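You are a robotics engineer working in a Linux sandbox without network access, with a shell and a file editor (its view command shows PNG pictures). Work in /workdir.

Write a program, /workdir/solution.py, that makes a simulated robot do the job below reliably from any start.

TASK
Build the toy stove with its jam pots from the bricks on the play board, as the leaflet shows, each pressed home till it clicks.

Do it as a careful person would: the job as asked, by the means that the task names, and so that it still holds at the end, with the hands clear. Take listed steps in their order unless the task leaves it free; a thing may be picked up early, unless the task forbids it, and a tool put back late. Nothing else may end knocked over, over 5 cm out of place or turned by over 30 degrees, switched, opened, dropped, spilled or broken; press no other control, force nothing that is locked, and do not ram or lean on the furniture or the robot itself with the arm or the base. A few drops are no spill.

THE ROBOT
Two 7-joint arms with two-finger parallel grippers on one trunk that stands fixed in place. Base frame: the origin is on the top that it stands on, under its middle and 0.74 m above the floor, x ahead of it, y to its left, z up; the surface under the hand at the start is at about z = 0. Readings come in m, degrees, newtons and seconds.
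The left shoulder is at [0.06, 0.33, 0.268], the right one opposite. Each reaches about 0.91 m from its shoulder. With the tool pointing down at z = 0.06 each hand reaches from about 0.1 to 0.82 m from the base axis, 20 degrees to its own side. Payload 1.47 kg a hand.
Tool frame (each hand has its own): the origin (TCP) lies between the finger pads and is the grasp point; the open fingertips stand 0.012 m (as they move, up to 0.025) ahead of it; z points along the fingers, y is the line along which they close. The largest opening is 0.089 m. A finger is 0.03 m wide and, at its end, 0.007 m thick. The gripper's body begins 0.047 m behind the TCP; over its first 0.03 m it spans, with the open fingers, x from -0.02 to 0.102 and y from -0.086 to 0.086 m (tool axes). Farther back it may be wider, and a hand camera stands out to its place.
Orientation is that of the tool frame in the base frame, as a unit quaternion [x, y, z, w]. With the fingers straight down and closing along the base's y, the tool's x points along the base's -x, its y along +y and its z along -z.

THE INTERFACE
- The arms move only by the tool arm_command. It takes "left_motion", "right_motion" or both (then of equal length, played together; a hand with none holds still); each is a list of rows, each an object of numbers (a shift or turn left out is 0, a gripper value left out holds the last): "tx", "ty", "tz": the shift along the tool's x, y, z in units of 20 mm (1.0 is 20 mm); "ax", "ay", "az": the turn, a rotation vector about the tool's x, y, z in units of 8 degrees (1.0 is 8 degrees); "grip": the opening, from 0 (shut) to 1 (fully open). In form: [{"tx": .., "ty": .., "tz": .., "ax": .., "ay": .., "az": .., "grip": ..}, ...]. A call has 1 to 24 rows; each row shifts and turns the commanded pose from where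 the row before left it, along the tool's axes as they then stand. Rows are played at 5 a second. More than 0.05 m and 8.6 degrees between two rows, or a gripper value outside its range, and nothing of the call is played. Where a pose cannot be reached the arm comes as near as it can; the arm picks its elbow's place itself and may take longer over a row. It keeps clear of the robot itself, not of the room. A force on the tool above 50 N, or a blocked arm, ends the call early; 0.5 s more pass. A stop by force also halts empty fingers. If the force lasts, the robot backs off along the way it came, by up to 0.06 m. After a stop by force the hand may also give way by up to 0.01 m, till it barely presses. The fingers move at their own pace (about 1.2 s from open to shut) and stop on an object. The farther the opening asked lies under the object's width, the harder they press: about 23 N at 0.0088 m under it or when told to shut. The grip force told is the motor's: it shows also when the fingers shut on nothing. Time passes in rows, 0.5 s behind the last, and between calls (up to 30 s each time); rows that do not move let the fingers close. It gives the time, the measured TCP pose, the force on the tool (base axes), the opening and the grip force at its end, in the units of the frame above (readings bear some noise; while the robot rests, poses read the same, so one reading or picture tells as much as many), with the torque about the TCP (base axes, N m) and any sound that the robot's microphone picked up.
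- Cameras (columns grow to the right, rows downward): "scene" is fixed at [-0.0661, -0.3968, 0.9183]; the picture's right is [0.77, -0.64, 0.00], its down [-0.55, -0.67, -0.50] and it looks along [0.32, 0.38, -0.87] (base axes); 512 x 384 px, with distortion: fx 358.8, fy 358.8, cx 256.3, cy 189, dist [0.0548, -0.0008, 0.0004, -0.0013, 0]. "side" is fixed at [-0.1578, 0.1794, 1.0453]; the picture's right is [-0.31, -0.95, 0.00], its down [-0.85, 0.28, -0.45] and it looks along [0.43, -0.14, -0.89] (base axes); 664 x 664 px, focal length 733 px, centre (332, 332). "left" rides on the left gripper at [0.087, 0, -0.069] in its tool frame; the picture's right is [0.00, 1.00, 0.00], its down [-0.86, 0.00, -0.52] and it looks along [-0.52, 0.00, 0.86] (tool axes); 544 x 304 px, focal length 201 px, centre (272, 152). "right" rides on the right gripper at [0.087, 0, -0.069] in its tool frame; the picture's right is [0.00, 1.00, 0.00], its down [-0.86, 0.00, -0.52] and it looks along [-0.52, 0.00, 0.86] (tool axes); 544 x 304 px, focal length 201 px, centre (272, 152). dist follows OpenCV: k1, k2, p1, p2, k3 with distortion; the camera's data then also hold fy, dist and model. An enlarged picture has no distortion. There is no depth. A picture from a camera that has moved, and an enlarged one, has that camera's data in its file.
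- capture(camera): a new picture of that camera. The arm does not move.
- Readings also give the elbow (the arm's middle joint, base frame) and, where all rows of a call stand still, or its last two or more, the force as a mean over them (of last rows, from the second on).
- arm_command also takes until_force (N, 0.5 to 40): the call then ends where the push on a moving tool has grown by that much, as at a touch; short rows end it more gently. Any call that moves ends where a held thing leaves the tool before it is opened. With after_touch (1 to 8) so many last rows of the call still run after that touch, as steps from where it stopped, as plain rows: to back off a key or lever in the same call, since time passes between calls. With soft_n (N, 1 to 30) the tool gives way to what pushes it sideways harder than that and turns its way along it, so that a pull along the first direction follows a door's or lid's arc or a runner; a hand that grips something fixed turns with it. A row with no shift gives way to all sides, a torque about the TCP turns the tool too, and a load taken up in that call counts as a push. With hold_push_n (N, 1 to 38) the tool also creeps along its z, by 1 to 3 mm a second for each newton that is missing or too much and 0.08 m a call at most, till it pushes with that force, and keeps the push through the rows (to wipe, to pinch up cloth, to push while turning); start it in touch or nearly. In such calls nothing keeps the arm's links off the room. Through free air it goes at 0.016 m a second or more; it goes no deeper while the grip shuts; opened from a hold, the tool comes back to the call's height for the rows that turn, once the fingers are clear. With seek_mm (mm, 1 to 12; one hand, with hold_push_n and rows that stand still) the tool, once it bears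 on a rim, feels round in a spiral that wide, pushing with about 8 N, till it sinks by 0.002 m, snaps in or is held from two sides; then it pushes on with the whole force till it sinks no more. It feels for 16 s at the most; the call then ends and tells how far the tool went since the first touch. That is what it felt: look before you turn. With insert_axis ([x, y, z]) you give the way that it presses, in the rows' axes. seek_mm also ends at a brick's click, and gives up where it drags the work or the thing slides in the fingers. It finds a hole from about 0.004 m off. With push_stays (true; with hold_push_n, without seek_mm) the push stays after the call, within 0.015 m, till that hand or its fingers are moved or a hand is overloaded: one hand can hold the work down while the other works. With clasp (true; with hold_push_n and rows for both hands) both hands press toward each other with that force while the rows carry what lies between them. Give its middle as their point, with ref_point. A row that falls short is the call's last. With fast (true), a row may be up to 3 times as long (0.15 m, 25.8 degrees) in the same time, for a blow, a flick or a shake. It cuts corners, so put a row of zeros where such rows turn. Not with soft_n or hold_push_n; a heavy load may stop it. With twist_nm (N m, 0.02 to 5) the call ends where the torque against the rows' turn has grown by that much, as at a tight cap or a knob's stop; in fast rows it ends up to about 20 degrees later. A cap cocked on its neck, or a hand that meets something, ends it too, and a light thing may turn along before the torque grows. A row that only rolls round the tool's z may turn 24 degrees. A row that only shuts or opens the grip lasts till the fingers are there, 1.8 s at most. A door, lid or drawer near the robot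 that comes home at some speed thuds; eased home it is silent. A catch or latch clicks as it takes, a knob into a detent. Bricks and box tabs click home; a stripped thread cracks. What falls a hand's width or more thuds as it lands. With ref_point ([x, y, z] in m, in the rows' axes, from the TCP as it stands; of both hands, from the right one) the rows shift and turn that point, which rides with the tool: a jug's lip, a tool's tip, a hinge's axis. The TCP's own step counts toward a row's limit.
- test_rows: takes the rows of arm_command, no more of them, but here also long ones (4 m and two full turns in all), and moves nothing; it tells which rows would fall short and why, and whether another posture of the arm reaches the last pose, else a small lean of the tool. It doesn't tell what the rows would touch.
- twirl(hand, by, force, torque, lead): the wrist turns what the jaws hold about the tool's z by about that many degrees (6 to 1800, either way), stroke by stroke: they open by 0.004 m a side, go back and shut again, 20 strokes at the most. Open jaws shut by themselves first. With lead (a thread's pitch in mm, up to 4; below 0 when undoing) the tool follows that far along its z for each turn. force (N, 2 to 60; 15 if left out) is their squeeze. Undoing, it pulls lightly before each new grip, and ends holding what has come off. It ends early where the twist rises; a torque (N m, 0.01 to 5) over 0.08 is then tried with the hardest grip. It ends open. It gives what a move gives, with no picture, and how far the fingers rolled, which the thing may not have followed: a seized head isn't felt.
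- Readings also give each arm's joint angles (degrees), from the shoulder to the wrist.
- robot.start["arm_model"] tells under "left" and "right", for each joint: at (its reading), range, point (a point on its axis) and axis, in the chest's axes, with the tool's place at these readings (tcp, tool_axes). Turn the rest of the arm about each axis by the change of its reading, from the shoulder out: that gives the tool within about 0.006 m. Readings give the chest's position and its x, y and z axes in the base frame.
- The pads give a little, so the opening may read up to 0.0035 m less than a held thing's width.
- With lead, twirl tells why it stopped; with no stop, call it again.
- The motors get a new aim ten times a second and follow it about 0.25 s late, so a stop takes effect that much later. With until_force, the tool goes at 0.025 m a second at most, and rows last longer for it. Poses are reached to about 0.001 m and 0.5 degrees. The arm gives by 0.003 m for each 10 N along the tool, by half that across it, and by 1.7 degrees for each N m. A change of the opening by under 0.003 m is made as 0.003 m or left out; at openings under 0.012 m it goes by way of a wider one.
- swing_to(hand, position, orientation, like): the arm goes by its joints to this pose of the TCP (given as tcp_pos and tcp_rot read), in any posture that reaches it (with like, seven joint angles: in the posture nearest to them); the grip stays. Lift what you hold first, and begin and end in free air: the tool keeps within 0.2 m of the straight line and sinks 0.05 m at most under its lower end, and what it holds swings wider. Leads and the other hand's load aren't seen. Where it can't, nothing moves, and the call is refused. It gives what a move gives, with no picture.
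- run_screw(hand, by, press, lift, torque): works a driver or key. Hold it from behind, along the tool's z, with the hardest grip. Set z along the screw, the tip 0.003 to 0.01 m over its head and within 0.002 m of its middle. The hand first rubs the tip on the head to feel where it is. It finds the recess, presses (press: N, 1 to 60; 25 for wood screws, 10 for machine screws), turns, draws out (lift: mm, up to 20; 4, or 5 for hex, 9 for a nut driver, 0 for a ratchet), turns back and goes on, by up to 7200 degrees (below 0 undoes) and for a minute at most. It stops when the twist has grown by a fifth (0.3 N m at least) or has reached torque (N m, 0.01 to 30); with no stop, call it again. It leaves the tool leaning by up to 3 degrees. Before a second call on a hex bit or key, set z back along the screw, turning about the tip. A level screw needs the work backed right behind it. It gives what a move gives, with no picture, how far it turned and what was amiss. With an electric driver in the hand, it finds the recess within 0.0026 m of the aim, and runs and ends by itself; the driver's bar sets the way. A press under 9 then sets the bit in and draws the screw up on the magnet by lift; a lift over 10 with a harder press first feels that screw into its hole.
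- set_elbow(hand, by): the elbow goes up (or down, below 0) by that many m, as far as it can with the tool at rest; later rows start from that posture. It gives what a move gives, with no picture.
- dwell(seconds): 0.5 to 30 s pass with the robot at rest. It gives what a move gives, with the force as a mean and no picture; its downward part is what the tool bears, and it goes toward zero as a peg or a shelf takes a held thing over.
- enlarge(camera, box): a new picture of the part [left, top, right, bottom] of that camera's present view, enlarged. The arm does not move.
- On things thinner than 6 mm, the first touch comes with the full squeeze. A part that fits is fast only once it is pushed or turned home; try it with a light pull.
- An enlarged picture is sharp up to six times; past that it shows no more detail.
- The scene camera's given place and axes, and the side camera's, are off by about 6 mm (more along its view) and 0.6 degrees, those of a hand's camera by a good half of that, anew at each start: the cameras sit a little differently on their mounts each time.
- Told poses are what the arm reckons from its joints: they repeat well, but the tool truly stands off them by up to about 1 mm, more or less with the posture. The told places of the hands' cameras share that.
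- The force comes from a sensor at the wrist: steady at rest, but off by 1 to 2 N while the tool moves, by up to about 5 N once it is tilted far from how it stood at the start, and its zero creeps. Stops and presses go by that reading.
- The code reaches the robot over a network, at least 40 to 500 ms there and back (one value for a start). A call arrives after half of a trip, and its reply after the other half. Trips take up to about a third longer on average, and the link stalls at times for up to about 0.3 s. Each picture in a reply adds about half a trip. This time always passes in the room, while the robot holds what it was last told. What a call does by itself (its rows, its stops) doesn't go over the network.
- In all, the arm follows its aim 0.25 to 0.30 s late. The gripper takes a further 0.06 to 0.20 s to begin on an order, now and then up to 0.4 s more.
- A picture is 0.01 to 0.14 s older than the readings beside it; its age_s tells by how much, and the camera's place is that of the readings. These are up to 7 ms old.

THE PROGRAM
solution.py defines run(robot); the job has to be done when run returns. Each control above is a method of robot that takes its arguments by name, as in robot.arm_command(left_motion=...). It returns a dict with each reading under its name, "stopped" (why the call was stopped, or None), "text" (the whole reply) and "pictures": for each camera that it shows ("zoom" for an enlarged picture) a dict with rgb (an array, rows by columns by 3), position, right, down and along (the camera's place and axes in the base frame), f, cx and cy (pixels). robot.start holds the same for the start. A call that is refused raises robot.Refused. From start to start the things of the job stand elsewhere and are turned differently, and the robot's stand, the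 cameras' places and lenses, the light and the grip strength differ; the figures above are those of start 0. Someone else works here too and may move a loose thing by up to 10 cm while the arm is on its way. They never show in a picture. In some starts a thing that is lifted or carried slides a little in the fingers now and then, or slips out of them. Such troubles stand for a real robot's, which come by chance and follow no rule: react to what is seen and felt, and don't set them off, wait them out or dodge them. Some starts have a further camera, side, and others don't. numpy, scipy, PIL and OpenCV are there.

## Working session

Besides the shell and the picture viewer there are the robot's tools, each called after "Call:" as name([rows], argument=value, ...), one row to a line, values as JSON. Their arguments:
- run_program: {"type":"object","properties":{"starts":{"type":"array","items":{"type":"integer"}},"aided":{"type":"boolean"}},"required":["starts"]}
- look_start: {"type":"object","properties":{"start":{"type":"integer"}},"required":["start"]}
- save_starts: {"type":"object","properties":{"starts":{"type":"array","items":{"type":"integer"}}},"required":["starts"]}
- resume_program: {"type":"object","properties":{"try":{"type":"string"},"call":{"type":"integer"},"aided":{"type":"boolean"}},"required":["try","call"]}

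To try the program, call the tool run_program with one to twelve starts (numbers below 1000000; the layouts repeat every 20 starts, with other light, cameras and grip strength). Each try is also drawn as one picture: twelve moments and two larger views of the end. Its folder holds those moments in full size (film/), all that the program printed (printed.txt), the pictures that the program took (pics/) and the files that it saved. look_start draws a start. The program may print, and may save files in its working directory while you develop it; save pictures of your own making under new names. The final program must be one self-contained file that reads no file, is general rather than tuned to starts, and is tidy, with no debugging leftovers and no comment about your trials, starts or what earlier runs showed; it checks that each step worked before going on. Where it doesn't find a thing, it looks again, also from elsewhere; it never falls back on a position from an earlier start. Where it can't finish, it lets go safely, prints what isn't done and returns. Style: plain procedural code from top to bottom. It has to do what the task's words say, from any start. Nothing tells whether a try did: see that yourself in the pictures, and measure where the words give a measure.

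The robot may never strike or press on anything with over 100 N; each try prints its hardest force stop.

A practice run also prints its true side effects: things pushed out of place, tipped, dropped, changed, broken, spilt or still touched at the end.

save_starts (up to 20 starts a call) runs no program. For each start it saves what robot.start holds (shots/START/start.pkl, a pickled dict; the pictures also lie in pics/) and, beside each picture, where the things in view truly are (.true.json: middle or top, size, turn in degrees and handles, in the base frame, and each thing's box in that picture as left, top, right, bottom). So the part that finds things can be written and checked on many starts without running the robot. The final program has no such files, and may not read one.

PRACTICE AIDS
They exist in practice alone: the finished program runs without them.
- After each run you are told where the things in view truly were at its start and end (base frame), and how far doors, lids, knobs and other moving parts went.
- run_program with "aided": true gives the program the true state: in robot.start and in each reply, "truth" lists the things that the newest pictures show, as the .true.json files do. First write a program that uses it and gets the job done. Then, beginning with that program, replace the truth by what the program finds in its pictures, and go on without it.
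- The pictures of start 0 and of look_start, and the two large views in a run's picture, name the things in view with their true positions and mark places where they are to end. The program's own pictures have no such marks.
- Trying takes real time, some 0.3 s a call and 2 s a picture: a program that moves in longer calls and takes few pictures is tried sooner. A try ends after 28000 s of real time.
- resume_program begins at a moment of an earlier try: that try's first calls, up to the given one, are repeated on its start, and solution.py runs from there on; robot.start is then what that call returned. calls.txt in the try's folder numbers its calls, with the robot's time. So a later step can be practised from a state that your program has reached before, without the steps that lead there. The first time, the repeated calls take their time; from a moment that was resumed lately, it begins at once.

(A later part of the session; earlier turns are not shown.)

```bash
cd /workdir; python3 rep.py 030_start{30,29,34,27,33,37} 2>&1 | cut -c1-300
```

```text
== 030_start30
 142.9 MISSING [] 16
142.9  1 black 2x3 brick: [l d 2.5] e0.4 click@18 p0.1(q.69)
185.3  2 white 2x3 brick: [l d 2.4] e1.1 SEEK click@13 p0.(q.83)
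233.3  3 white 2x3 brick: [l d 2.4] e0.4 click@18 p0.4(q.76)
264.5  4 orange 2x3 brick: [r d 2.2] e0.3 click@18 p0.(q.87)
302.5  5 white 2x3 brick: [l d 2.6] e0.4 click@18 p-0.1(q.81)
338.2  6 white 2x3 brick: [l d 3.4] e0.2 click@22 p-0.1(q.75)
379.7  7 grey 3x3 plate: [r d 4.5] e0.4 click@26 p-0.4(q.78)
423.0  8 grey 3x3 plate: [r d 4.6] e0.4 click@26 p0.(q.83)
459.9  9 white 1x6 brick: [r R 4.8] [r d 2.2] e0.5 click@18 p0.1(q.89)
513.9 10 purple round bri: [r d 5.1] e0.7 click@13 p-0.4(q.75)
547.0 11 blue round bri: [r d 2.4] e0.4 click@18 p-0.3(q.76)
578.0 12 red round pla: [r d 5.7] e0.4 click@18 p-0.3(q.76)
609.9 13 blue round bri: [l R 4.6] [r d 2.1] e0.4 click@13 p-0.3(q.75)
683.3 14 yellow 1x2 brick: [l d 4.4] e0.3 click@13 p0.2(q.76)
721.8 15 black round pla: [r R 6.3] [r d 2.6] e0.3 click@22 p-0.3(q.74)
792.5 16 red small rou: [l d 3.4] e0.2 click@18 p-0.(q.80)
== 030_start29
 167.9 MISSING [] 16
167.9  1 black 2x3 brick: [l d 2.3] e0.1 click@18 p-0.(q.74)
207.2  2 white 2x3 brick: [l d 2.4] e0.2 click@18 p-0.(q.92)
239.9  3 white 2x3 brick: [l d 2.6] e0.2 click@18 p0.3(q.86)
273.0  4 orange 2x3 brick: [r d 2.2] e0.4 click@18 p-0.(q.73)
312.7  5 white 2x3 brick: [l d 3.0] e0.3 click@18 p0.(q.88)
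354.1  6 white 2x3 brick: [l R 3.7] [r d 2.7] e0.7 click@18 p-0.1(q.85)
421.2  7 grey 3x3 plate: [r d 4.3] e0.5 click@26 p-0.1(q.79)
463.8  8 grey 3x3 plate: [r R 9.4] [r d 4.6] e0.1 click@26 p0.(q.80)
526.5  9 white 1x6 brick: [r d 2.5] e0.6 click@18 p0.(q.88)
561.6 10 purple round bri: [r d 5.0] e0.4 click@13 p-0.2(q.69)
597.5 11 blue round bri: [r d 2.4] e0.2 click@13 p-0.4(q.75)
630.5 12 red round pla: [r d 4.3] e0.6 click@13 p-0.2(q.70)
665.6 13 blue round bri: [l d 2.6] e0.2 click@13 p-0.2(q.75)
704.4 14 yellow 1x2 brick: [r d 4.9] e0.3 click@13 p0.2(q.82)
746.8 15 black round pla: [r R 7.8] [r d 2.6] e0.3 click@22 p-0.4(q.71)
810.2 16 red small rou: [l d 4.2] e0.1 click@18 p-0.(q.85)
== 030_start34
 153.3 MISSING [] 16
153.3  1 black 2x3 brick: [r d 5.1] e0.8 click@26 p0.3(q.68)
190.2  2 white 2x3 brick: [l d 2.8] hold(-0,-1,-2|0,0,0 q0.78) e0.1 click@18 p0.2(q.87)
231.6  3 white 2x3 brick: [l d 2.1] STOP( the held thing left the tool; the commanded @247.2) LOST [l d 2.1] e0.2 click@13 p0.2(q.82)
286.7  4 orange 2x3 brick: [l d 4.9] e0.6 click@18 p-0.(q.79)
319.8  5 white 2x3 brick: [l d 3.6] e0.6 click@18 p-0.1(q.83)
356.9  6 white 2x3 brick: [r d 6.3] e0.4 click@18 p-0.(q.79)
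395.2  7 grey 3x3 plate: [r d 4.6] e0.4 click@26 p-0.4(q.73)
434.8  8 grey 3x3 plate: [r d 4.6] e0.5 SEEK click@26 p0.(q.75)
490.9  9 white 1x6 brick: [r d 2.3] e0.1 click@22 p0.(q.81)
523.2 10 purple round bri: [r R 3.6] [r d 2.8] e0.5 click@13 p0.3(q.70)
584.1 11 blue round bri: [r d 2.5] e0.4 click@18 p0.3(q.68)
625.4 12 red round pla: [r d 5.1] e0.5 click@26 p-0.2(q.69)
664.9 13 blue round bri: [l R 4.3] touch@694.1 [l d 2.1] e0.4 click@13 p-0.1(q.73)
731.3 14 yellow 1x2 brick: [l R 4.9] hold(16,1,-2|0,-30,-0 q0.55) touch@757.6 [l d 4.0] e0.4 click@13 p0.1(q.80)
794.6 15 black round pla: [r d 2.8] e0.3 click@26 p-0.5(q.63)
835.4 16 red small rou: [l R 4.5] [l d 2.8] e0.4 SEEK click@13 p-0.(q.80)
== 030_start27
 236.7 MISSING [] 16
236.7  1 black 2x3 brick: [l R 2.1] [r d 4.3] e0.7 click@18 p0.(q.74)
320.8  2 white 2x3 brick: [l R 2.1] [r d 5.0] e0.3 click@18 p0.3(q.89)
384.6  3 white 2x3 brick: [l d 2.9] touch@395.4 doubt [l d 2.7] e0.5 click@18 p0.4(q.88)
447.2  4 orange 2x3 brick: [l R 4.8] [l d 3.2] e0.2 click@18 p-0.1(q.88)
493.4  5 white 2x3 brick: [l R 2.2] [r d 5.1] e0.5 click@18 p0.(q.79)
554.5  6 white 2x3 brick: [l d 3.4] e0.4 click@13 p0.2(q.83)
589.1  7 grey 3x3 plate: [r d 6.6] e0.4 click@26 p-0.3(q.76)
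628.8  8 grey 3x3 plate: [r d 5.9] e0.6 click@26 p0.1(q.81)
662.8  9 white 1x6 brick: [r R 4.3] [l d 2.8] e0.4 click@18 p0.(q.88)
718.8 10 purple round bri: [r d 4.4] short short short NOWAY [l d 4.3] e0.6 click@13 p-0.4(q.75)
781.2 11 blue round bri: [l d 3.5] e0.3 click@13 p-0.3(q.73)
818.2 12 red round pla: [r R 9.3] [l d 5.4] e0.4 click@13 p-0.3(q.77)
876.7 13 blue round bri: [l d 3.3] e0.3 click@18 p-0.5(q.75)
911.1 14 yellow 1x2 brick: [l d 6.9] e0.3 click@13 p-0.1(q.87)
945.5 15 black round pla: [r R 6.3] [l d 4.0] e0.1 miss0.9 sits [0.4 0.6 1.6] [-0.7 -0. 0.2] p0.7(q.71) TIPS click@16 p-0.5(q.72)
1029.2 16 red small rou: [l d 5.8] e0.7 click@18 p-0.(q.78)
== 030_start33
 301.3 MISSING [] 16
301.3  1 black 2x3 brick: [l R 5.3] [l d 3.3] e0.4 click@13 p-0.2(q.69)
370.6  2 white 2x3 brick: [l R 2.0] [r d 5.5] short short short NOWAY [r d 5.3] short short short NOWAY [l R 2.1] [r d 6.7] short short short NOWAY [l R 2.1] [r d 5.5] short short short NOWAY [l R 2.1] [r d 5.5] short short short NOWAY [r d 6.8] short short short NOWAY [l R 2.1] [r d 5.5] short shor
== 030_start37
 140.1 MISSING [] 16
140.1  1 black 2x3 brick: [l d 2.2] e0.5 click@22 p0.(q.73)
182.3  2 white 2x3 brick: [l d 2.4] e0.9 click@18 p0.(q.90)
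216.2  3 white 2x3 brick: [l d 2.2] e0.4 click@13 p0.2(q.87)
251.6  4 orange 2x3 brick: [l d 2.7] hold(2,-0,-0|1,-3,0 q0.84) e0.5 click@18 p-0.(q.82)
282.8  5 white 2x3 brick: [l d 5.5] e0.5 click@18 p-0.(q.84)
317.2  6 white 2x3 brick: [r d 5.4] e0.5 click@18 p0.1(q.78)
356.0  7 grey 3x3 plate: [r d 4.5] e0.7 miss-0.2 sits [0.1 0.1 1.3] [ 1.9 -0.4 -180. ] p0.6(q.66) TIPS click@22 p-0.3(q.67)
413.5  8 grey 3x3 plate: [r d 4.5] e0.4 miss-0.7 sits [0.2 0.1 0.6] [ 0.3 1.1 -90. ] p0.4(q.75) TIPS click@22 p-0.1(q.72)
473.5  9 white 1x6 brick: [r d 2.2] e0.2 click@18 p-0.(q.79)
511.4 10 purple round bri: [r d 4.1] e0.6 click@13 p-0.3(q.69)
547.5 11 blue round bri: [l d 2.6] doubt [l d 2.4] e0.5 click@13 p-0.4(q.69)
608.7 12 red round pla: [r d 4.7] e0.1 click@13 p-0.3(q.62)
646.0 13 blue round bri: [l d 2.3] e0.4 click@13 p-0.4(q.78)
688.5 14 yellow 1x2 brick: [l d 4.0] e0.6 click@13 p0.1(q.84)
733.3 15 black round pla: [r R 7.3] THUD LOST [r d 2.6] e0.3 SEEK pop+click+pop@13 click@18 click@26 p-0.2(q.67)
802.9 16 red small rou: [l R 5.4] [l d 3.0] e0.3 click@13 p0.1(q.86)
```

```bash
cd /workdir && grep -v -E "^ *[0-9.]+ +(elbow|lifted)" runs/030_start33/log.txt | sed -n '/STEP 2/,$p' | grep -v "picture" | cut -c1-290 | head -60; grep -E "test_rows" runs/030_start27/log.txt | cut -c1-250
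```

```text
 370.6 STEP 2 ('white', '2x3 brick', 1, 1, 0, 90)
 370.6 plan left RELAY white cost 2.00 tool [131.8 638.1  32.7] [180.    0.   22.6] H [ 0.   0.  32.7] [180.   0.  -0.]
 377.4     > l 13  [132.8 638.6  92. ] yaw -157.3 lean 0.2 F [0.0, -0.1, -0.3] w 39.6 0 [-35 -21 -45 157 -23  40 -37]
 378.8   found white 2x3 brick [131.3 639.1   0. ] [ 0.   0.  22.7] raw z 0.6 m 0.33 [ 0.14  0.23 -0.02 -0.83]
 378.8   again [-0.1  1.1  0. ] [0.  0.  0.2]
 381.4     > l 2  [131.2 639.5  72.9] yaw -156.9 lean 0.4 F [0.1, -0.3, -0.6] w 39.6 0 [-46 -14 -34 159 -15  34 -43]
 384.3     > l 10 {'until_force': 6} [131.9 639.   32.1] yaw -157.5 lean 0.2 F [0.1, -0.5, -0.5] w 39.6 0 [-41  -4 -37 160  -6  23 -50]
 386.0     > l 1  [131.9 639.   32.2] yaw -157.5 lean 0.2 F [-0.1, -0.4, -0.2] w 31.6 28 [-41  -4 -37 160  -6  23 -50]
 387.5     > l 2  [131.9 639.   62.6] yaw -157.5 lean 0.1 F [0.1, -0.2, -0.7] w 31.6 28 [-44 -12 -36 159 -13  31 -45]
 389.1     > l 3  [131.8 638.6 130.7] yaw -157.6 lean 0.2 F [0.0, -0.1, -0.7] w 31.6 28 [-47 -25 -31 155 -17  48 -41]
 389.1   hold [-0.4 -0.3 -0.5] [-0.2  0.  -0.2] q 0.84 H [-1.  -0.1 32.6] [180.   -0.1  -0. ]
 395.0     > l 19  [398.1 347.8  63.8] yaw 89.8 lean 0.1 F [-0.2, -0.5, -0.7] w 31.6 28 [ 11  -6 -15 156  -3  31 -91]
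 395.0   hold [-0.  -0.   0.1] [ 0.2 -0.3  0. ] q 0.89 H [-1.1 -0.1 32.5] [-179.8    0.2   -0. ]
 398.0     > l 7 {'until_force': 6} [398.6 346.2  38.8] yaw 90.0 lean 0.4 F [0.1, -0.1, -0.4] w 31.6 28 [ 12  -1 -15 156  -2  26 -92]
 399.8     > l 1  [398.5 346.2  38.8] yaw 90.0 lean 0.4 F [-0.1, -0.4, -0.6] w 39.6 0 [ 12  -1 -15 156  -2  26 -92]
 401.4     > l 3  [398.  346.2  98.4] yaw 90.0 lean 0.3 F [-0.1, -0.2, -0.5] w 39.6 0 [ 11 -13 -14 154  -5  39 -89]
 401.4   found white 2x3 brick [398.6 347.5   6. ] [  0.    0.  -90.1] raw z 6.0 m 0.40 [ 0.12  0.14 -0.01 -0.28]
 401.4 plan right direct white cost 5.50 tool [401.1 347.5  37.4] [180.    0.   -0.1] H [-2.5 -0.  31.4] [180.   0.  90.]
 408.5     > l 21  [300.1 599.6 250.5] yaw -131.5 lean 0.2 F [0.0, -0.5, -0.4] w 39.6 0 [-30 -23 -16 135  -7  67   6]
 408.5   test_rows: right hand would fall short: row 7.. (row 7: the arm is stretched; short by 0.043 m and 5.0 degrees; no clear posture reaches the last pose from here; it does with the tool turned by [30.0...0...0] de
 408.5   test_rows: right hand would fall short: row 7.. (row 7: the arm is stretched; short by 0.038 m and 0.0 degrees; no clear posture reaches the last pose from here; it does with the tool turned by [30.0...0...0] de
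 408.5   test_rows: right hand would fall short: row 7.. (row 7: the arm is stretched; short by 0.048 m and 6.0 degrees; no clear posture reaches the last pose from here; it does with the tool turned by [30.0...0...0] de
 408.5   no way to [401.1 347.5  97.4] [180.    0.   -0.1]
 408.5 plan right direct white cost 5.37 tool [396.1 347.5  37.4] [-180.     0.   179.9] H [-2.5  0.  31.4] [180.   0. -90.]
 408.5   test_rows: right hand would fall short: row 7.. (row 7: the arm is stretched; short by 0.041 m and 11.0 degrees; no clear posture reaches the last pose from here; it does with the tool turned by [30.0...0...0] d
 408.5   test_rows: right hand would fall short: row 7.. (row 7: the arm is stretched; short by 0.036 m and 0.0 degrees; no clear posture reaches the last pose from here; it does with the tool turned by [30.0...0...0] de
 408.5   test_rows: right hand would fall short: row 7.. (row 7: the arm is stretched; short by 0.046 m and 13.0 degrees; no clear posture reaches the last pose from here; it does with the tool turned by [30.0...0...0] d
 408.5   no way to [396.1 347.5  97.4] [-180.     0.   179.9]
 408.5 plan left RELAY white cost 2.10 tool [398.6 347.5  38.7] [180.    0.   89.9] H [ 0.   0.  32.7] [180.   0. 180.]
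 416.4     > l 11  [398.5 346.7  99.1] yaw -90.2 lean 0.2 F [0.0, -0.3, -0.3] w 39.6 0 [-20 -13  18 154   7  39  82]
 416.4   found white 2x3 brick [398.5 348.    6. ] [  0.    0.  -90.2] raw z 6.4 m 0.38 [ 0.13  0.15 -0.01 -0.58]
 416.4   again [-0.5 -0.   0. ] [ 0.   0.  -0.1]
 419.0     > l 2  [397.9 347.6  79.1] yaw -90.2 lean 0.3 F [0.1, -0.1, -0.5] w 39.6 0 [-21 -10  18 155   6  34  82]
 421.9     > l 10 {'until_force': 6} [399.4 348.5  39. ] yaw -90.2 lean 0.3 F [-0.1, -0.2, -0.4] w 39.6 0 [-22  -1  19 156   0  26  87]
 423.7     > l 1  [399.3 348.5  39.1] yaw -90.2 lean 0.3 F [0.0, -0.1, -0.6] w 31.6 28 [-22  -1  19 156   0  26  87]
 425.1     > l 2  [398.9 348.7  68.6] yaw -90.2 lean 0.1 F [-0.1, 0.0, -0.5] w 31.6 28 [-21  -7  19 155   4  32  84]
 426.6     > l 3  [399.4 348.5 129.8] yaw -90.2 lean 0.1 F [0.2, -0.3, -0.5] w 31.6 28 [-20 -17  17 151   7  46  81]
 426.6   hold [-0.2  1.2  0.4] [ 0.2 -0.   0.1] q 0.84 H [-0.4  0.5 32.6] [-179.6    0.3  180. ]
 433.1     > l 22  [397.7 347.7  63.3] yaw 120.1 lean 0.7 F [0.1, 0.1, -0.6] w 31.6 28 [  0  -7  -3 156  -1  30 -62]
 433.1   hold [ 0.3 -0.8 -0.3] [-0.1  0.3  0.2] q 0.86 H [-0.7 -0.3 33. ] [-179.7    0.   179.8]
 436.1     > l 7 {'until_force': 6} [398.2 348.   39.1] yaw 119.7 lean 0.4 F [-0.6, -0.3, 1.0] w 31.6 28 [  0  -1  -3 156   0  25 -63]
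 437.6     > l 1  [398.3 347.9  39. ] yaw 119.7 lean 0.4 F [0.0, -0.2, -0.4] w 39.6 0 [  0  -1  -3 156  -1  25 -62]
 439.1     > l 3  [397.9 346.9  98.6] yaw 119.6 lean 0.1 F [0.2, -0.2, -0.4] w 39.6 0 [  0 -12  -3 154  -1  38 -62]
 439.1   found white 2x3 brick [398.3 348.3   6. ] [  0.    0.  119.8] raw z 6.0 m 0.29 [ 0.12  0.14 -0.01 -0.42]
 439.1 plan right direct white cost 6.76 tool [396.1 347.1  37.4] [ 180.     0.  -150.2] H [-2.5  0.  31.4] [180.   0.  90.]
 445.1     > l 16  [299.9 600.4 250.4] yaw -131.8 lean 0.3 F [-0.1, -0.2, -0.5] w 39.6 0 [-38 -22 -10 135  -4  67   3]
 445.1   test_rows: right hand would fall short: row 7.. (row 7: the arm is stretched; short by 0.041 m and 13.0 degrees; no clear posture reaches the last pose from here; it does with the tool turned by [29.0, -8.0...0]
 445.1   test_rows: right hand would fall short: row 7.. (row 7: the arm is stretched; short by 0.036 m and 0.0 degrees; no clear posture reaches the last pose from here; it does with the tool turned by [29.0, -8.0...0] 
 445.1   test_rows: right hand would fall short: row 7.. (row 7: the arm is stretched; short by 0.046 m and 16.0 degrees; no clear posture reaches the last pose from here; it does with the tool turned by [29.0, -8.0...0]
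 445.1   no way to [396.1 347.1  97.4] [ 180.     0.  -150.2]
 445.1 plan left RELAY white cost 2.10 tool [398.3 348.3  38.7] [180.    0.  -60.2] H [ 0.   0.  32.7] [180.   0. 180.]
 452.9     > l 16  [399.1 348.3  99. ] yaw 120.3 lean 0.4 F [-0.1, -0.2, -0.2] w 39.6 0 [ -2 -12  -2 153   0  39 -62]
 452.9   found white 2x3 brick [398.1 348.4   6. ] [  0.    0.  119.8] raw z 6.4 m 0.35 [ 0.12  0.14 -0.01 -0.41]
 452.9   again [0.2 0.1 0. ] [ 0.  0. -0.]
 455.5     > l 2  [397.5 349.   78.1] yaw 119.8 lean 0.2 F [-0.1, 0.0, -0.4] w 39.6 0 [ -2  -9  -2 155  -1  34 -63]
 458.5     > l 10 {'until_force': 6} [398.5 347.7  38.9] yaw 119.8 lean 0.3 F [0.1, -0.1, -0.4] w 39.6 0 [ -1  -1  -2 156   0  25 -64]
 460.2     > l 1  [398.4 347.8  38.8] yaw 119.8 lean 0.3 F [0.3, -0.1, -0.5] w 31.6 28 [ -1  -1  -2 156   0  25 -64]
 461.5     > l 2  [398.5 348.3  68.5] yaw 119.8 lean 0.3 F [0.0, -0.1, -0.6] w 31.6 28 [ -1  -7  -2 155   0  32 -64]
 463.0     > l 3  [398.5 348.4 130.3] yaw 119.8 lean 0.3 F [0.4, -0.3, -0.6] w 31.6 27 [ -1 -17  -2 152   0  45 -63]
 463.0   hold [-0.  -0.3  0.1] [-0.2  0.1 -0.1] q 0.89 H [-0.9 -0.3 32.8] [ 179.8    0.1 -179.8]
 733.8   test_rows: right hand would fall short: row 7 (row 7: the arm would meet the other arm; short by 0.023 m and 18.0 degrees; another posture of the arm reaches the last pose)
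 733.8   test_rows: right hand would fall short: row 7 (row 7: the arm would meet the other arm; short by 0.023 m and 18.0 degrees; another posture of the arm reaches the last pose)
 733.8   test_rows: right hand would fall short: row 7.. (row 7: the arm would meet the other arm; short by 0.038 m and 30.0 degrees; another posture of the arm reaches the last pose)
```

```bash
cd /workdir && grep -v -E "^ *[0-9.]+ +(elbow|lifted|>)" runs/030_start33/log.txt | sed -n '1,/STEP 1/p' | grep -E "zoom 1.0|identify|found|calib" | cut -c1-200 | head -70; grep -B1 "found white" runs/030_start33/log.txt | grep picture | tail -n 12 | head -4
```

```text
  40.6     picture 1 left zoom 1.0
  81.5 calibration left [-2.3 -0.5  1.9] [-0.3 -0.6 -0.2] worst 0.57
 102.4     picture 7 left zoom 1.0
 102.4   identify [416. 278.  14.] | 3x3 plate m0.84 q0.90 h0.00 o0.03 t0 | round plate m0.32 q0.68 h0.00 o0.03 t0 | 2x3 brick m0.29 q0.68 h0.00 o0.18 t0
 102.4   found grey 3x3 plate [428.2 273.5   6. ] [ 0.   0.  13.5] raw z 6.0 m 0.84 [-0.09 -0.05 -0.04 -1.73]
 102.4   identify [281. 399.  14.] | 2x3 brick m-0.38 q0.07 h0.00 o0.49 t0 | 2x3 brick m-0.40 q0.07 h0.00 o0.52 t17 | 3x3 plate m-0.45 q0.06 h0.05 o0.43 t3
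 102.4   identify [225. 485.  14.] | round brick m0.85 q0.87 h0.00 o0.06 t0 | round plate m-0.37 q0.78 h0.00 o0.05 t0 | 1x2 brick m-0.86 q0.48 h0.08 o0.35 t0
 102.4   found blue round brick [226.3 481.1   6. ] [ 0.   0.  62.6] raw z 4.2 m 0.85 [-1.26 -1.08 -0.09 -1.89]
 102.4   identify [488. 200.  14.] | 2x3 brick m0.92 q0.95 h0.00 o0.06 t0 | 1x2 brick m0.38 q0.68 h0.00 o0.07 t0 | round plate m0.11 q0.48 h0.00 o0.09 t9
 102.4   found orange 2x3 brick [482.4 189.5   6. ] [ 0.   0.  62.6] raw z 6.7 m 0.92 [ 1.95  2.13  0.22 -1.19]
 102.4   identify [361. 406.  14.] | 1x2 brick m0.90 q0.93 h0.00 o0.07 t0 | small round brick m0.31 q0.52 h0.00 o0.12 t0 | round plate m0.25 q0.40 h0.04 o0.25 t3
 102.4   found yellow 1x2 brick [361.1 403.4   6. ] [  0.    0.  152.3] raw z 6.5 m 0.90 [ 1.43  2.32  0.39 -0.82]
 102.4   identify [385. 291.  14.] | 2x3 brick m0.41 q0.66 h0.00 o0.12 t0 | 1x6 brick m0.05 q0.33 h0.03 o0.11 t3 | round plate m-0.07 q0.30 h0.00 o0.44 t84
 102.4   identify [427. 403.  14.] | small round brick m0.88 q0.91 h0.00 o0.09 t0 | 1x2 brick m0.10 q0.34 h0.14 o0.26 t0 | round plate m-0.45 q0.28 h0.54 o0.48 t7
 102.4   found red small round brick [425.2 400.6   6. ] [0.  0.  8.5] raw z 5.7 m 0.88 [ 0.99  1.62 -0.57 -2.42]
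 139.6     picture 15 left zoom 1.0
 139.6   identify [317. 558.  14.] | 2x3 brick m-0.31 q0.13 h0.08 o0.32 t7 | 1x6 brick m-0.34 q0.19 h0.09 o0.50 t12 | 1x6 brick m-0.41 q0.10 h0.14 o0.35 t5
 139.6   identify [133. 429.  14.] | 2x3 brick m0.81 q0.83 h0.00 o0.05 t0 | 3x3 plate m0.35 q0.53 h0.12 o0.14 t0 | round plate m0.24 q0.54 h0.00 o0.05 t4
 139.6   found black 2x3 brick [130.9 428.6   0. ] [ 0.   0.  87.3] raw z -0.7 m 0.81 [-0.04  0.24 -0.03 -2.71]
 139.6   identify [520. 445.  14.] | 2x3 brick m0.80 q0.95 h0.00 o0.05 t12 | 2x3 brick m0.80 q0.95 h0.00 o0.05 t12 | round plate m0.33 q0.72 h0.00 o0.05 t11
 139.6   found white 2x3 brick [520.3 444.7   3.3] [ 11.7  -0.1 107.9] raw z 3.8 m 0.80 [-0.02 -0.   -0.02 -0.35]
 139.6   identify [154. 557.  14.] | 2x3 brick m0.91 q0.93 h0.00 o0.06 t0 | round plate m0.38 q0.55 h0.00 o0.08 t8 | 3x3 plate m0.20 q0.60 h0.33 o0.18 t0
 139.6   found white 2x3 brick [156.1 555.6   0. ] [ 0.   0.  53.8] raw z -0.5 m 0.91 [-0.03  0.17 -0.02 -0.52]
 139.6   identify [313. 670.  14.] | 2x3 brick m0.89 q0.91 h0.00 o0.05 t0 | round plate m0.52 q0.71 h0.00 o0.06 t0 | 3x3 plate m0.26 q0.61 h0.32 o0.09 t0
 139.6   found white 2x3 brick [313.5 669.6   0. ] [ 0.   0.  78.9] raw z 0.2 m 0.89 [ 0.03  0.13 -0.01 -0.38]
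 139.6   identify [129. 640.  14.] | 2x3 brick m0.91 q0.95 h0.02 o0.06 t0 | round plate m0.56 q0.72 h0.01 o0.07 t0 | 3x3 plate m0.27 q0.66 h0.35 o0.09 t0
 139.6   found white 2x3 brick [131.8 638.1   0. ] [ 0.   0.  22.6] raw z -0.6 m 0.91 [ 0.06  0.2  -0.01 -0.71]
 139.6   identify [398. 658.  14.] | round brick m0.84 q0.87 h0.00 o0.07 t0 | 3x3 plate m-0.24 q0.31 h0.44 o0.28 t0 | round plate m-0.40 q0.74 h0.00 o0.05 t0
 139.6   found blue round brick [399.  658.9   0. ] [ 0.   0.  -2.2] raw z -1.4 m 0.84 [-1.33 -0.77 -0.09 -1.65]
 176.6     picture 23 left zoom 1.0
 198.8     picture 24 right zoom 1.0
 234.0 calibration right [ 1.9  3.8 -1.7] [ 0.1 -0.1 -0. ] worst 0.55
 245.4     picture 30 right zoom 1.0
 245.4   identify [307.  66.  14.] | 3x3 plate m0.86 q0.88 h0.00 o0.06 t0 | round plate m0.34 q0.67 h0.00 o0.07 t0 | 2x3 brick m0.27 q0.65 h0.00 o0.26 t0
 245.4   found grey 3x3 plate [305.9  60.4   6. ] [ 0.   0.  51.9] raw z 5.8 m 0.86 [-0.1  -0.07 -0.04 -1.88]
 245.4   identify [138. 160.  14.] | round brick m0.83 q0.86 h0.00 o0.08 t0 | 3x3 plate m-0.21 q0.30 h0.43 o0.20 t0 | round plate m-0.41 q0.73 h0.00 o0.08 t0
 245.4   found purple round brick [137.9 159.7   0. ] [ 0.   0.  20.5] raw z -2.0 m 0.83 [-0.43 -0.07 -0.56 -2.13]
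 245.4   identify [175. -45.  14.] | round plate m0.81 q0.83 h0.00 o0.04 t0 | 1x2 brick m0.32 q0.53 h0.01 o0.42 t3 | small round brick m0.08 q0.38 h0.04 o0.29 t6
 245.4   found red round plate [159.7 -54.7   0. ] [ 0.  0. 54.] raw z -1.4 m 0.81 [ 1.4   1.54 -0.65 -2.93]
 258.0     picture 34 right zoom 1.0
 258.0   identify [367. -55.  14.] | 2x3 brick m-0.29 q0.13 h0.13 o0.40 t18 | 1x6 brick m-0.35 q0.19 h0.18 o0.49 t10 | round plate m-0.40 q0.10 h0.11 o0.31 t5
 258.0   identify [182.  64.  14.] | 1x6 brick m0.84 q0.87 h0.00 o0.06 t7 | round plate m-0.10 q0.32 h0.16 o0.36 t5 | 2x3 brick m-0.16 q0.43 h0.48 o0.10 t0
 258.0   found white 1x6 brick [187.7  62.4   4.4] [ -5.4   4.5 126.4] raw z 3.9 m 0.84 [-0.06 -0.01 -0.03 -0.52]
 278.6     picture 37 right zoom 1.0
 278.6   identify [ 471. -246.   14.] | 2x3 brick m-0.30 q0.14 h0.09 o0.39 t4 | 2x3 brick m-0.35 q0.20 h0.13 o0.57 t22 | round plate m-0.46 q0.22 h0.06 o0.26 t10
 278.6   identify [ 241. -152.   14.] | round plate m0.71 q0.75 h0.02 o0.06 t0 | round plate m0.70 q0.74 h0.02 o0.06 t0 | 2x3 brick m-0.29 q0.31 h0.50 o0.24 t9
 278.6   found black round plate [ 235.3 -152.9    0. ] [ 0.   0.  67.7] raw z -0.9 m 0.71 [-0.04  0.05 -0.03 -2.51]
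 301.3     picture 40 right zoom 1.0
 378.8     picture 50 left zoom 2.8
 401.4     picture 53 left zoom 2.8
 416.4     picture 54 left zoom 2.8
 439.1     picture 57 left zoom 2.8
```

```bash
cd /workdir && wc -l src/*.py && cat src/d_arm.py
```

```text
   222 src/a_model.py
   142 src/b_fit.py
   159 src/c_room.py
   280 src/d_arm.py
   210 src/e_look.py
   400 src/f_find.py
   262 src/g_plan.py
   362 src/h_hand.py
   153 src/y_run.py
    49 src/z_dev.py
  2239 total


# ---------------------------------------------------------------- moving the arms

UPPER_ARM, FOREARM, WRIST_OFFSET, WRIST = 0.298, 0.351, 0.076, 0.247
ELBOW_BULK = 0.135
INNER = 0.245
SPARE = 0.015
LOOKOUT = 0.25
PARKED = 0.34
ROW_KEYS = ("tx", "ty", "tz", "ax", "ay", "az")


def tool_pose(job, hand):
    return pose(job["read"][hand + "_tcp_pos"], Rotation.from_quat(job["read"][hand + "_tcp_rot"]).as_rotvec())


def width_of(job, hand):
    return job["read"][hand + "_gripper_width"]


def downward(position, yaw, lean=(0, 0, 0)):
    """The tool pointing down, its camera looking along the heading yaw, then leant by a rotation vector."""
    return pose(position, lean) @ spin("z", yaw) @ spin("y", 180)


def yaw_and_lean(tool):
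    axis = np.cross((0, 0, -1), tool[:3, 2])
    lean = axis * np.arccos(np.clip(-tool[2, 2], -1, 1)) / (norm(axis) + 1e-12)
    return heading(-(pose(turn=-lean) @ tool)[:3, 0]), lean


def wrist_offset(job, hand, tool):
    return (tool[:3, 3] - WRIST * tool[:3, 2])[:2] - job["shoulder"][hand]


def wrist_roll(job, hand, tool):
    """About where the last joint stands for this pose: from 0 at one of its stops to 360 at the other."""
    return (yaw_and_lean(tool)[0] - heading(wrist_offset(job, hand, tool))) % 360


def wrist_and_elbow(job, hand, tool):
    """Where the wrist's middle and, at its highest, the elbow stand from the shoulder."""
    axis = tool[:3, 2]
    wrist = tool[:3, 3] - WRIST * axis - (*job["shoulder"][hand], job["shoulder height"])
    inward = (0, 0, UPPER_ARM) - wrist
    inward -= (inward @ axis) * axis
    wrist += WRIST_OFFSET * inward / (norm(inward) + 1e-9)
    span = norm(wrist)
    bend = np.arccos(np.clip((UPPER_ARM ** 2 + span ** 2 - FOREARM ** 2) / (2 * UPPER_ARM * span), -1, 1))
    rise = np.arcsin(wrist[2] / span) + bend
    return wrist, UPPER_ARM * np.array([*(np.cos(rise) * wrist[:2] / norm(wrist[:2])), np.sin(rise)])


def elbow_room(job, hand, tool, lag=20):
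    """How far the elbow stays from the table's end, where a wall may stand, if it lags by so many degrees."""
    elbow = wrist_and_elbow(job, hand, tool)[1]
    angle = max(abs(wrap(heading(elbow) - 90 * HANDS[hand])) - lag, 0)
    return job["side room"][hand] - ELBOW_BULK - norm(elbow[:2]) * np.cos(np.radians(angle))


def strain(job, hand, tool, spare=0):
    """How awkward a pose is for the arm; infinite where it is out of reach or something is in the arm's way."""
    shoulder, offset = job["shoulder"][hand], wrist_offset(job, hand, tool)
    radius, roll = norm(offset), abs(wrist_roll(job, hand, tool) - 180)
    from_post = norm(shoulder + offset * np.clip(-shoulder @ offset / (radius ** 2 + 1e-9), 0, 1))
    if not 0.195 + spare <= radius <= 0.76 or roll > 158 or from_post < 0.105:
        return np.inf
    if norm(wrist_and_elbow(job, hand, tool)[0]) < 0.14 + spare or elbow_room(job, hand, raised(tool, 0.15)) < spare:
        return np.inf
    return 40 * max(0.25 - radius, 0) + 3 * max(radius - 0.42, 0) + max(roll - 115, 0) / 25 + 30 * max(0.16 - from_post, 0)


def row_between(a, b):
    step = inverse(a) @ b
    return dict(zip(ROW_KEYS, [*map(float, step[:3, 3] / 0.02), *map(float, np.degrees(turn_of(step)) / 8)]))


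def subdivide(poses, step, degrees=8.3):
    """The same way in steps no longer than these."""
    out = [poses[0]]
    for a, b in zip(poses, poses[1:]):
        shift, turn = b[:3, 3] - a[:3, 3], turn_of(inverse(a) @ b)
        count = int(max(norm(shift) / step, np.degrees(norm(turn)) / degrees)) + 1
        out += [pose(shift * k / count) @ a @ pose(turn=turn * k / count) for k in range(1, count + 1)]
    return out


def listen(job, reply):
    """Keep count of the bricks that are home: each clicks as it goes home, and pops if it comes loose again."""
    for line in reply["text"].splitlines():
        if line.startswith("heard:"):
            job["clicks"] += line.count("click") - line.count("pop")
            if "left_tcp_pos" not in reply or "pictures" in reply and "zoom" in reply["pictures"]: log(job, "heard elsewhere", line)  #D
    return reply


def command(job, hand, rows, **options):
    job["read"] = listen(job, job["robot"].arm_command(**{hand + "_motion": rows}, **options))
    trace(job, hand, len(rows), options)  #D
    return job["read"]["stopped"] is None


def move(job, hand, poses, step=0.048, width=None, **options):
    """Take the tool through these poses and let it settle; false if something stopped it."""
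    poses = subdivide([tool_pose(job, hand)] + poses, step)
    rows = [row_between(a, b) for a, b in zip(poses, poses[1:])] + [{}]
    if width is not None:
        rows[0]["grip"] = min(width / OPENING, 1.0)
    return all(command(job, hand, rows[k:k + 24], **options) for k in range(0, len(rows), 24))


def set_width(job, hand, width):
    command(job, hand, [{"grip": min(width / OPENING, 1.0)}])


def arrived(job, hand, goal):
    off = inverse(goal) @ tool_pose(job, hand)
    return norm(off[:3, 3]) < 0.008 and norm(turn_of(off)) < np.radians(4)


def reachable(job, hand, poses):
    poses = [tool_pose(job, hand)] + poses
    rows = [row_between(a, b) for a, b in zip(poses, poses[1:])]
    try:
        text = listen(job, job["robot"].test_rows(**{hand + "_motion": rows}))["text"]
    except job["robot"].Refused:
        return False
    if "fall short" in text: log(job, "  test_rows:", re.sub(r"(, \d+)+", "..", text)[:200])  #D
    return "fall short" not in text


def pushed_out(job, hand, position):
    """The position moved away from the shoulder till there is room for the hand and the elbow."""
    offset = position[:2] - job["shoulder"][hand]
    for radius in max(INNER, norm(offset)) + np.arange(20) * 0.01:
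        position = np.array([*(job["shoulder"][hand] + offset * radius / norm(offset)), position[2]])
        if radius > 0.4 or elbow_room(job, hand, downward(position, 0)) > 0.025:
            return position


def crossing(job, hand, start, goal):
    """Poses from start to goal that keep off the shoulder and never roll the wrist past its stops."""
    joint = 180 + job["roll sense"][hand] * job["read"][hand + "_joint angles"][6]
    rolls = joint + wrap(wrist_roll(job, hand, start) - joint), wrist_roll(job, hand, goal)
    leans = yaw_and_lean(start)[1], yaw_and_lean(goal)[1]
    count = int(max(norm(goal[:3, 3] - start[:3, 3]) / 0.07, abs(rolls[1] - rolls[0]) / 32,
                    norm(leans[1] - leans[0]) / 0.3)) + 1
    poses = []
    for share in np.arange(1, count) / count:
        position = pushed_out(job, hand, start[:3, 3] + share * (goal[:3, 3] - start[:3, 3]))
        lean = leans[0] + share * (leans[1] - leans[0])
        bearing = heading(wrist_offset(job, hand, downward(position, 0, lean)))
        poses.append(downward(position, bearing + rolls[0] + share * (rolls[1] - rolls[0]), lean))
    return poses + [goal]


def other_hand(hand):
    return "left" if hand == "right" else "right"


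def gap_to_other_arm(job, hand, tool):
    other = other_hand(hand)
    wrist, palm = apply(tool_pose(job, other), [(0, 0, -WRIST), (0, 0, -0.07)])
    shoulder, elbow = np.array([*job["shoulder"][other], job["shoulder height"]]), np.array(job["read"][other + "_elbow"])
    points, gaps = points_on(tool, gripper_boxes(OPENING, OPENING), 5), []
    for a, b, radius in ((shoulder, elbow, 0.07), (elbow, wrist, 0.065), (wrist, palm, 0.1)):
        share = np.clip((points - a) @ (b - a) / norm(b - a) ** 2, 0, 1)
        gaps.append(norm(points - a - share[:, None] * (b - a)).min() - radius)
    return min(gaps)


def clear_of_other_arm(job, hand, poses):
    gaps = [gap_to_other_arm(job, hand, tool) for tool in subdivide(poses, 0.03, 20)]
    if min(gaps) < 0.04: log(job, "  other arm gap %.0f" % (1000 * min(gaps)))  #D
    return min(gaps) > min(0.015, gaps[0] - 0.005)


def lift_elbow(job, hand):
    """Left to itself, the elbow swings out and down as the arm moves about."""
    highest = wrist_and_elbow(job, hand, tool_pose(job, hand))[1] + (*job["shoulder"][hand], job["shoulder height"])
    log(job, "    elbow", np.round(job["read"][hand + "_elbow"], 3), "off %.3f" % norm(highest - job["read"][hand + "_elbow"]), "room %.3f" % (job["side room"][hand] + 0.33 - 0.115 - HANDS[hand] * job["read"][hand + "_elbow"][1]))  #D
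    if norm(highest - job["read"][hand + "_elbow"]) > 0.04:
        job["read"] = listen(job, job["robot"].set_elbow(hand=hand, by=0.2))
        log(job, "    lifted", np.round(job["read"][hand + "_elbow"], 3), "off %.3f" % norm(highest - job["read"][hand + "_elbow"]), np.round(job["read"][hand + "_joint angles"]))  #D


def follow(job, hand, way, width):
    """Go along a way through the open air: pose by pose where the elbow could swing into something."""
    begin = 0
    for end in range(1, len(way) + 1):
        if end == len(way) or elbow_room(job, hand, way[end], 90) < 0.05:
            if not move(job, hand, way[begin:end], width=width):
                return False
            lift_elbow(job, hand)
            begin = end
    return arrived(job, hand, way[-1])


def sweep(job, hand, goal, width=None):
    """Go to a pose in the open air above the board."""
    start = tool_pose(job, hand)
    poses = crossing(job, hand, start, goal)
    return clear_of_other_arm(job, hand, [start] + poses) and reachable(job, hand, poses) and follow(job, hand, poses, width)


def raised(tool, height):
    """The pose drawn back along the tool, or straight up if it leans far, till it is that high."""
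    way = -tool[:3, 2] if tool[2, 2] < -0.9 else np.array([0, 0, 1]) - 0.5 * tool[:3, 2]
    return pose(way / way[2] * max(height - tool[2, 3], 0)) @ tool


def in_the_open(job, hand, tool):
    """The nearest pose at which the hand can turn freely."""
    radius = norm(CELLS - job["shoulder"][hand])
    cells = CELLS[(job["room"] > 0.125) & (radius > INNER) & (radius < 0.7) & (job["slant of seen"] < 1.3)]
    shift = cells[norm(cells - tool[:2, 3]).argmin()] - tool[:2, 3] if len(cells) else np.zeros(2)
    return pose((*shift, 0)) @ tool if norm(shift) > CELL else tool


def way_is_clear(job, hand, poses, boxes, load):
    """Whether the arm, the gripper and its load (a hold, or None) touch nothing on this way."""
    if min(elbow_room(job, hand, tool) for tool in poses) < min(elbow_room(job, hand, poses[0]), 0) - 0.015:
        return False
    if not clear_of_other_arm(job, hand, poses):
        return False
    poses = subdivide(poses, 0.015, 10)
    allowed = min(0.012, *(gap_to_tall_things(job, poses[k], boxes) - CELL for k in (0, -1)))
    if any(gap_to_tall_things(job, tool, boxes) < allowed for tool in poses):
        return False
    bricks = np.vstack([apply(T, surface_points(shape)) for shape, T in all_parts(job)])[::5]
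    if load:
        points = apply(load["H"], surface_points(load["shape"]))
        reach = np.abs(points[:, 1]).max()
        boxes = np.vstack([boxes, [[(points[:, 0].min(), 0, points[:, 2].min()),
                                    (points[:, 0].max(), reach, points[:, 2].max())]]])
    allowed = min(0.012, *(gap_to_points(poses[k], boxes, bricks) - 0.001 for k in (0, -1)))
    return all(gap_to_points(tool, boxes, bricks) >= allowed for tool in poses)


def plan_way(job, hand, goal, width, load=None, beyond=()):
    """A clear way that the arm can go: up, out into the open, across, in and down. None if there is none.
    The poses beyond the goal must be within reach, too."""
    start, boxes = tool_pose(job, hand), gripper_boxes(min(width, width_of(job, hand)), max(width, width_of(job, hand)))
    tests = 0
    for height in np.linspace(max(0.09, model_top(job) + 0.045), 0.22, 4):
        up, over = raised(start, height), raised(goal, height)
        out, back = in_the_open(job, hand, up), in_the_open(job, hand, over)
        choices = [[up] + crossing(job, hand, up, over), [up, out] + crossing(job, hand, out, back) + [over]]
        for way in choices:
            way = way + [goal]
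            way = [b for a, b in zip([start] + way, way) if not np.allclose(a, b, atol=1e-5)] or [goal]
            if tests < 3 and way_is_clear(job, hand, [start] + way, boxes, load):
                tests += 1
                if reachable(job, hand, way + list(beyond)):
                    return way
    return None


def travel(job, hand, goal, width=None, load=None, beyond=()):
    way = plan_way(job, hand, goal, width or width_of(job, hand), load, beyond)
    if way is None: log(job, "  no way to", fmt(goal))  #D
    return way is not None and follow(job, hand, way, width)


def parking_pose(job, hand, y):
    position = pushed_out(job, hand, np.array([0.3, y, LOOKOUT]))
    return downward(position, heading(position[:2] - job["shoulder"][hand]) + 180)


def park(job, hand):
    goal = job["parking"].get(hand)
    if goal is not None and norm(goal[:3, 3] - tool_pose(job, hand)[:3, 3]) > 0.04:
        travel(job, hand, goal)


def take_turn(job, hand):
    """Get the other hand out of this one's way."""
    park(job, other_hand(hand))
    job["busy"] = hand
```

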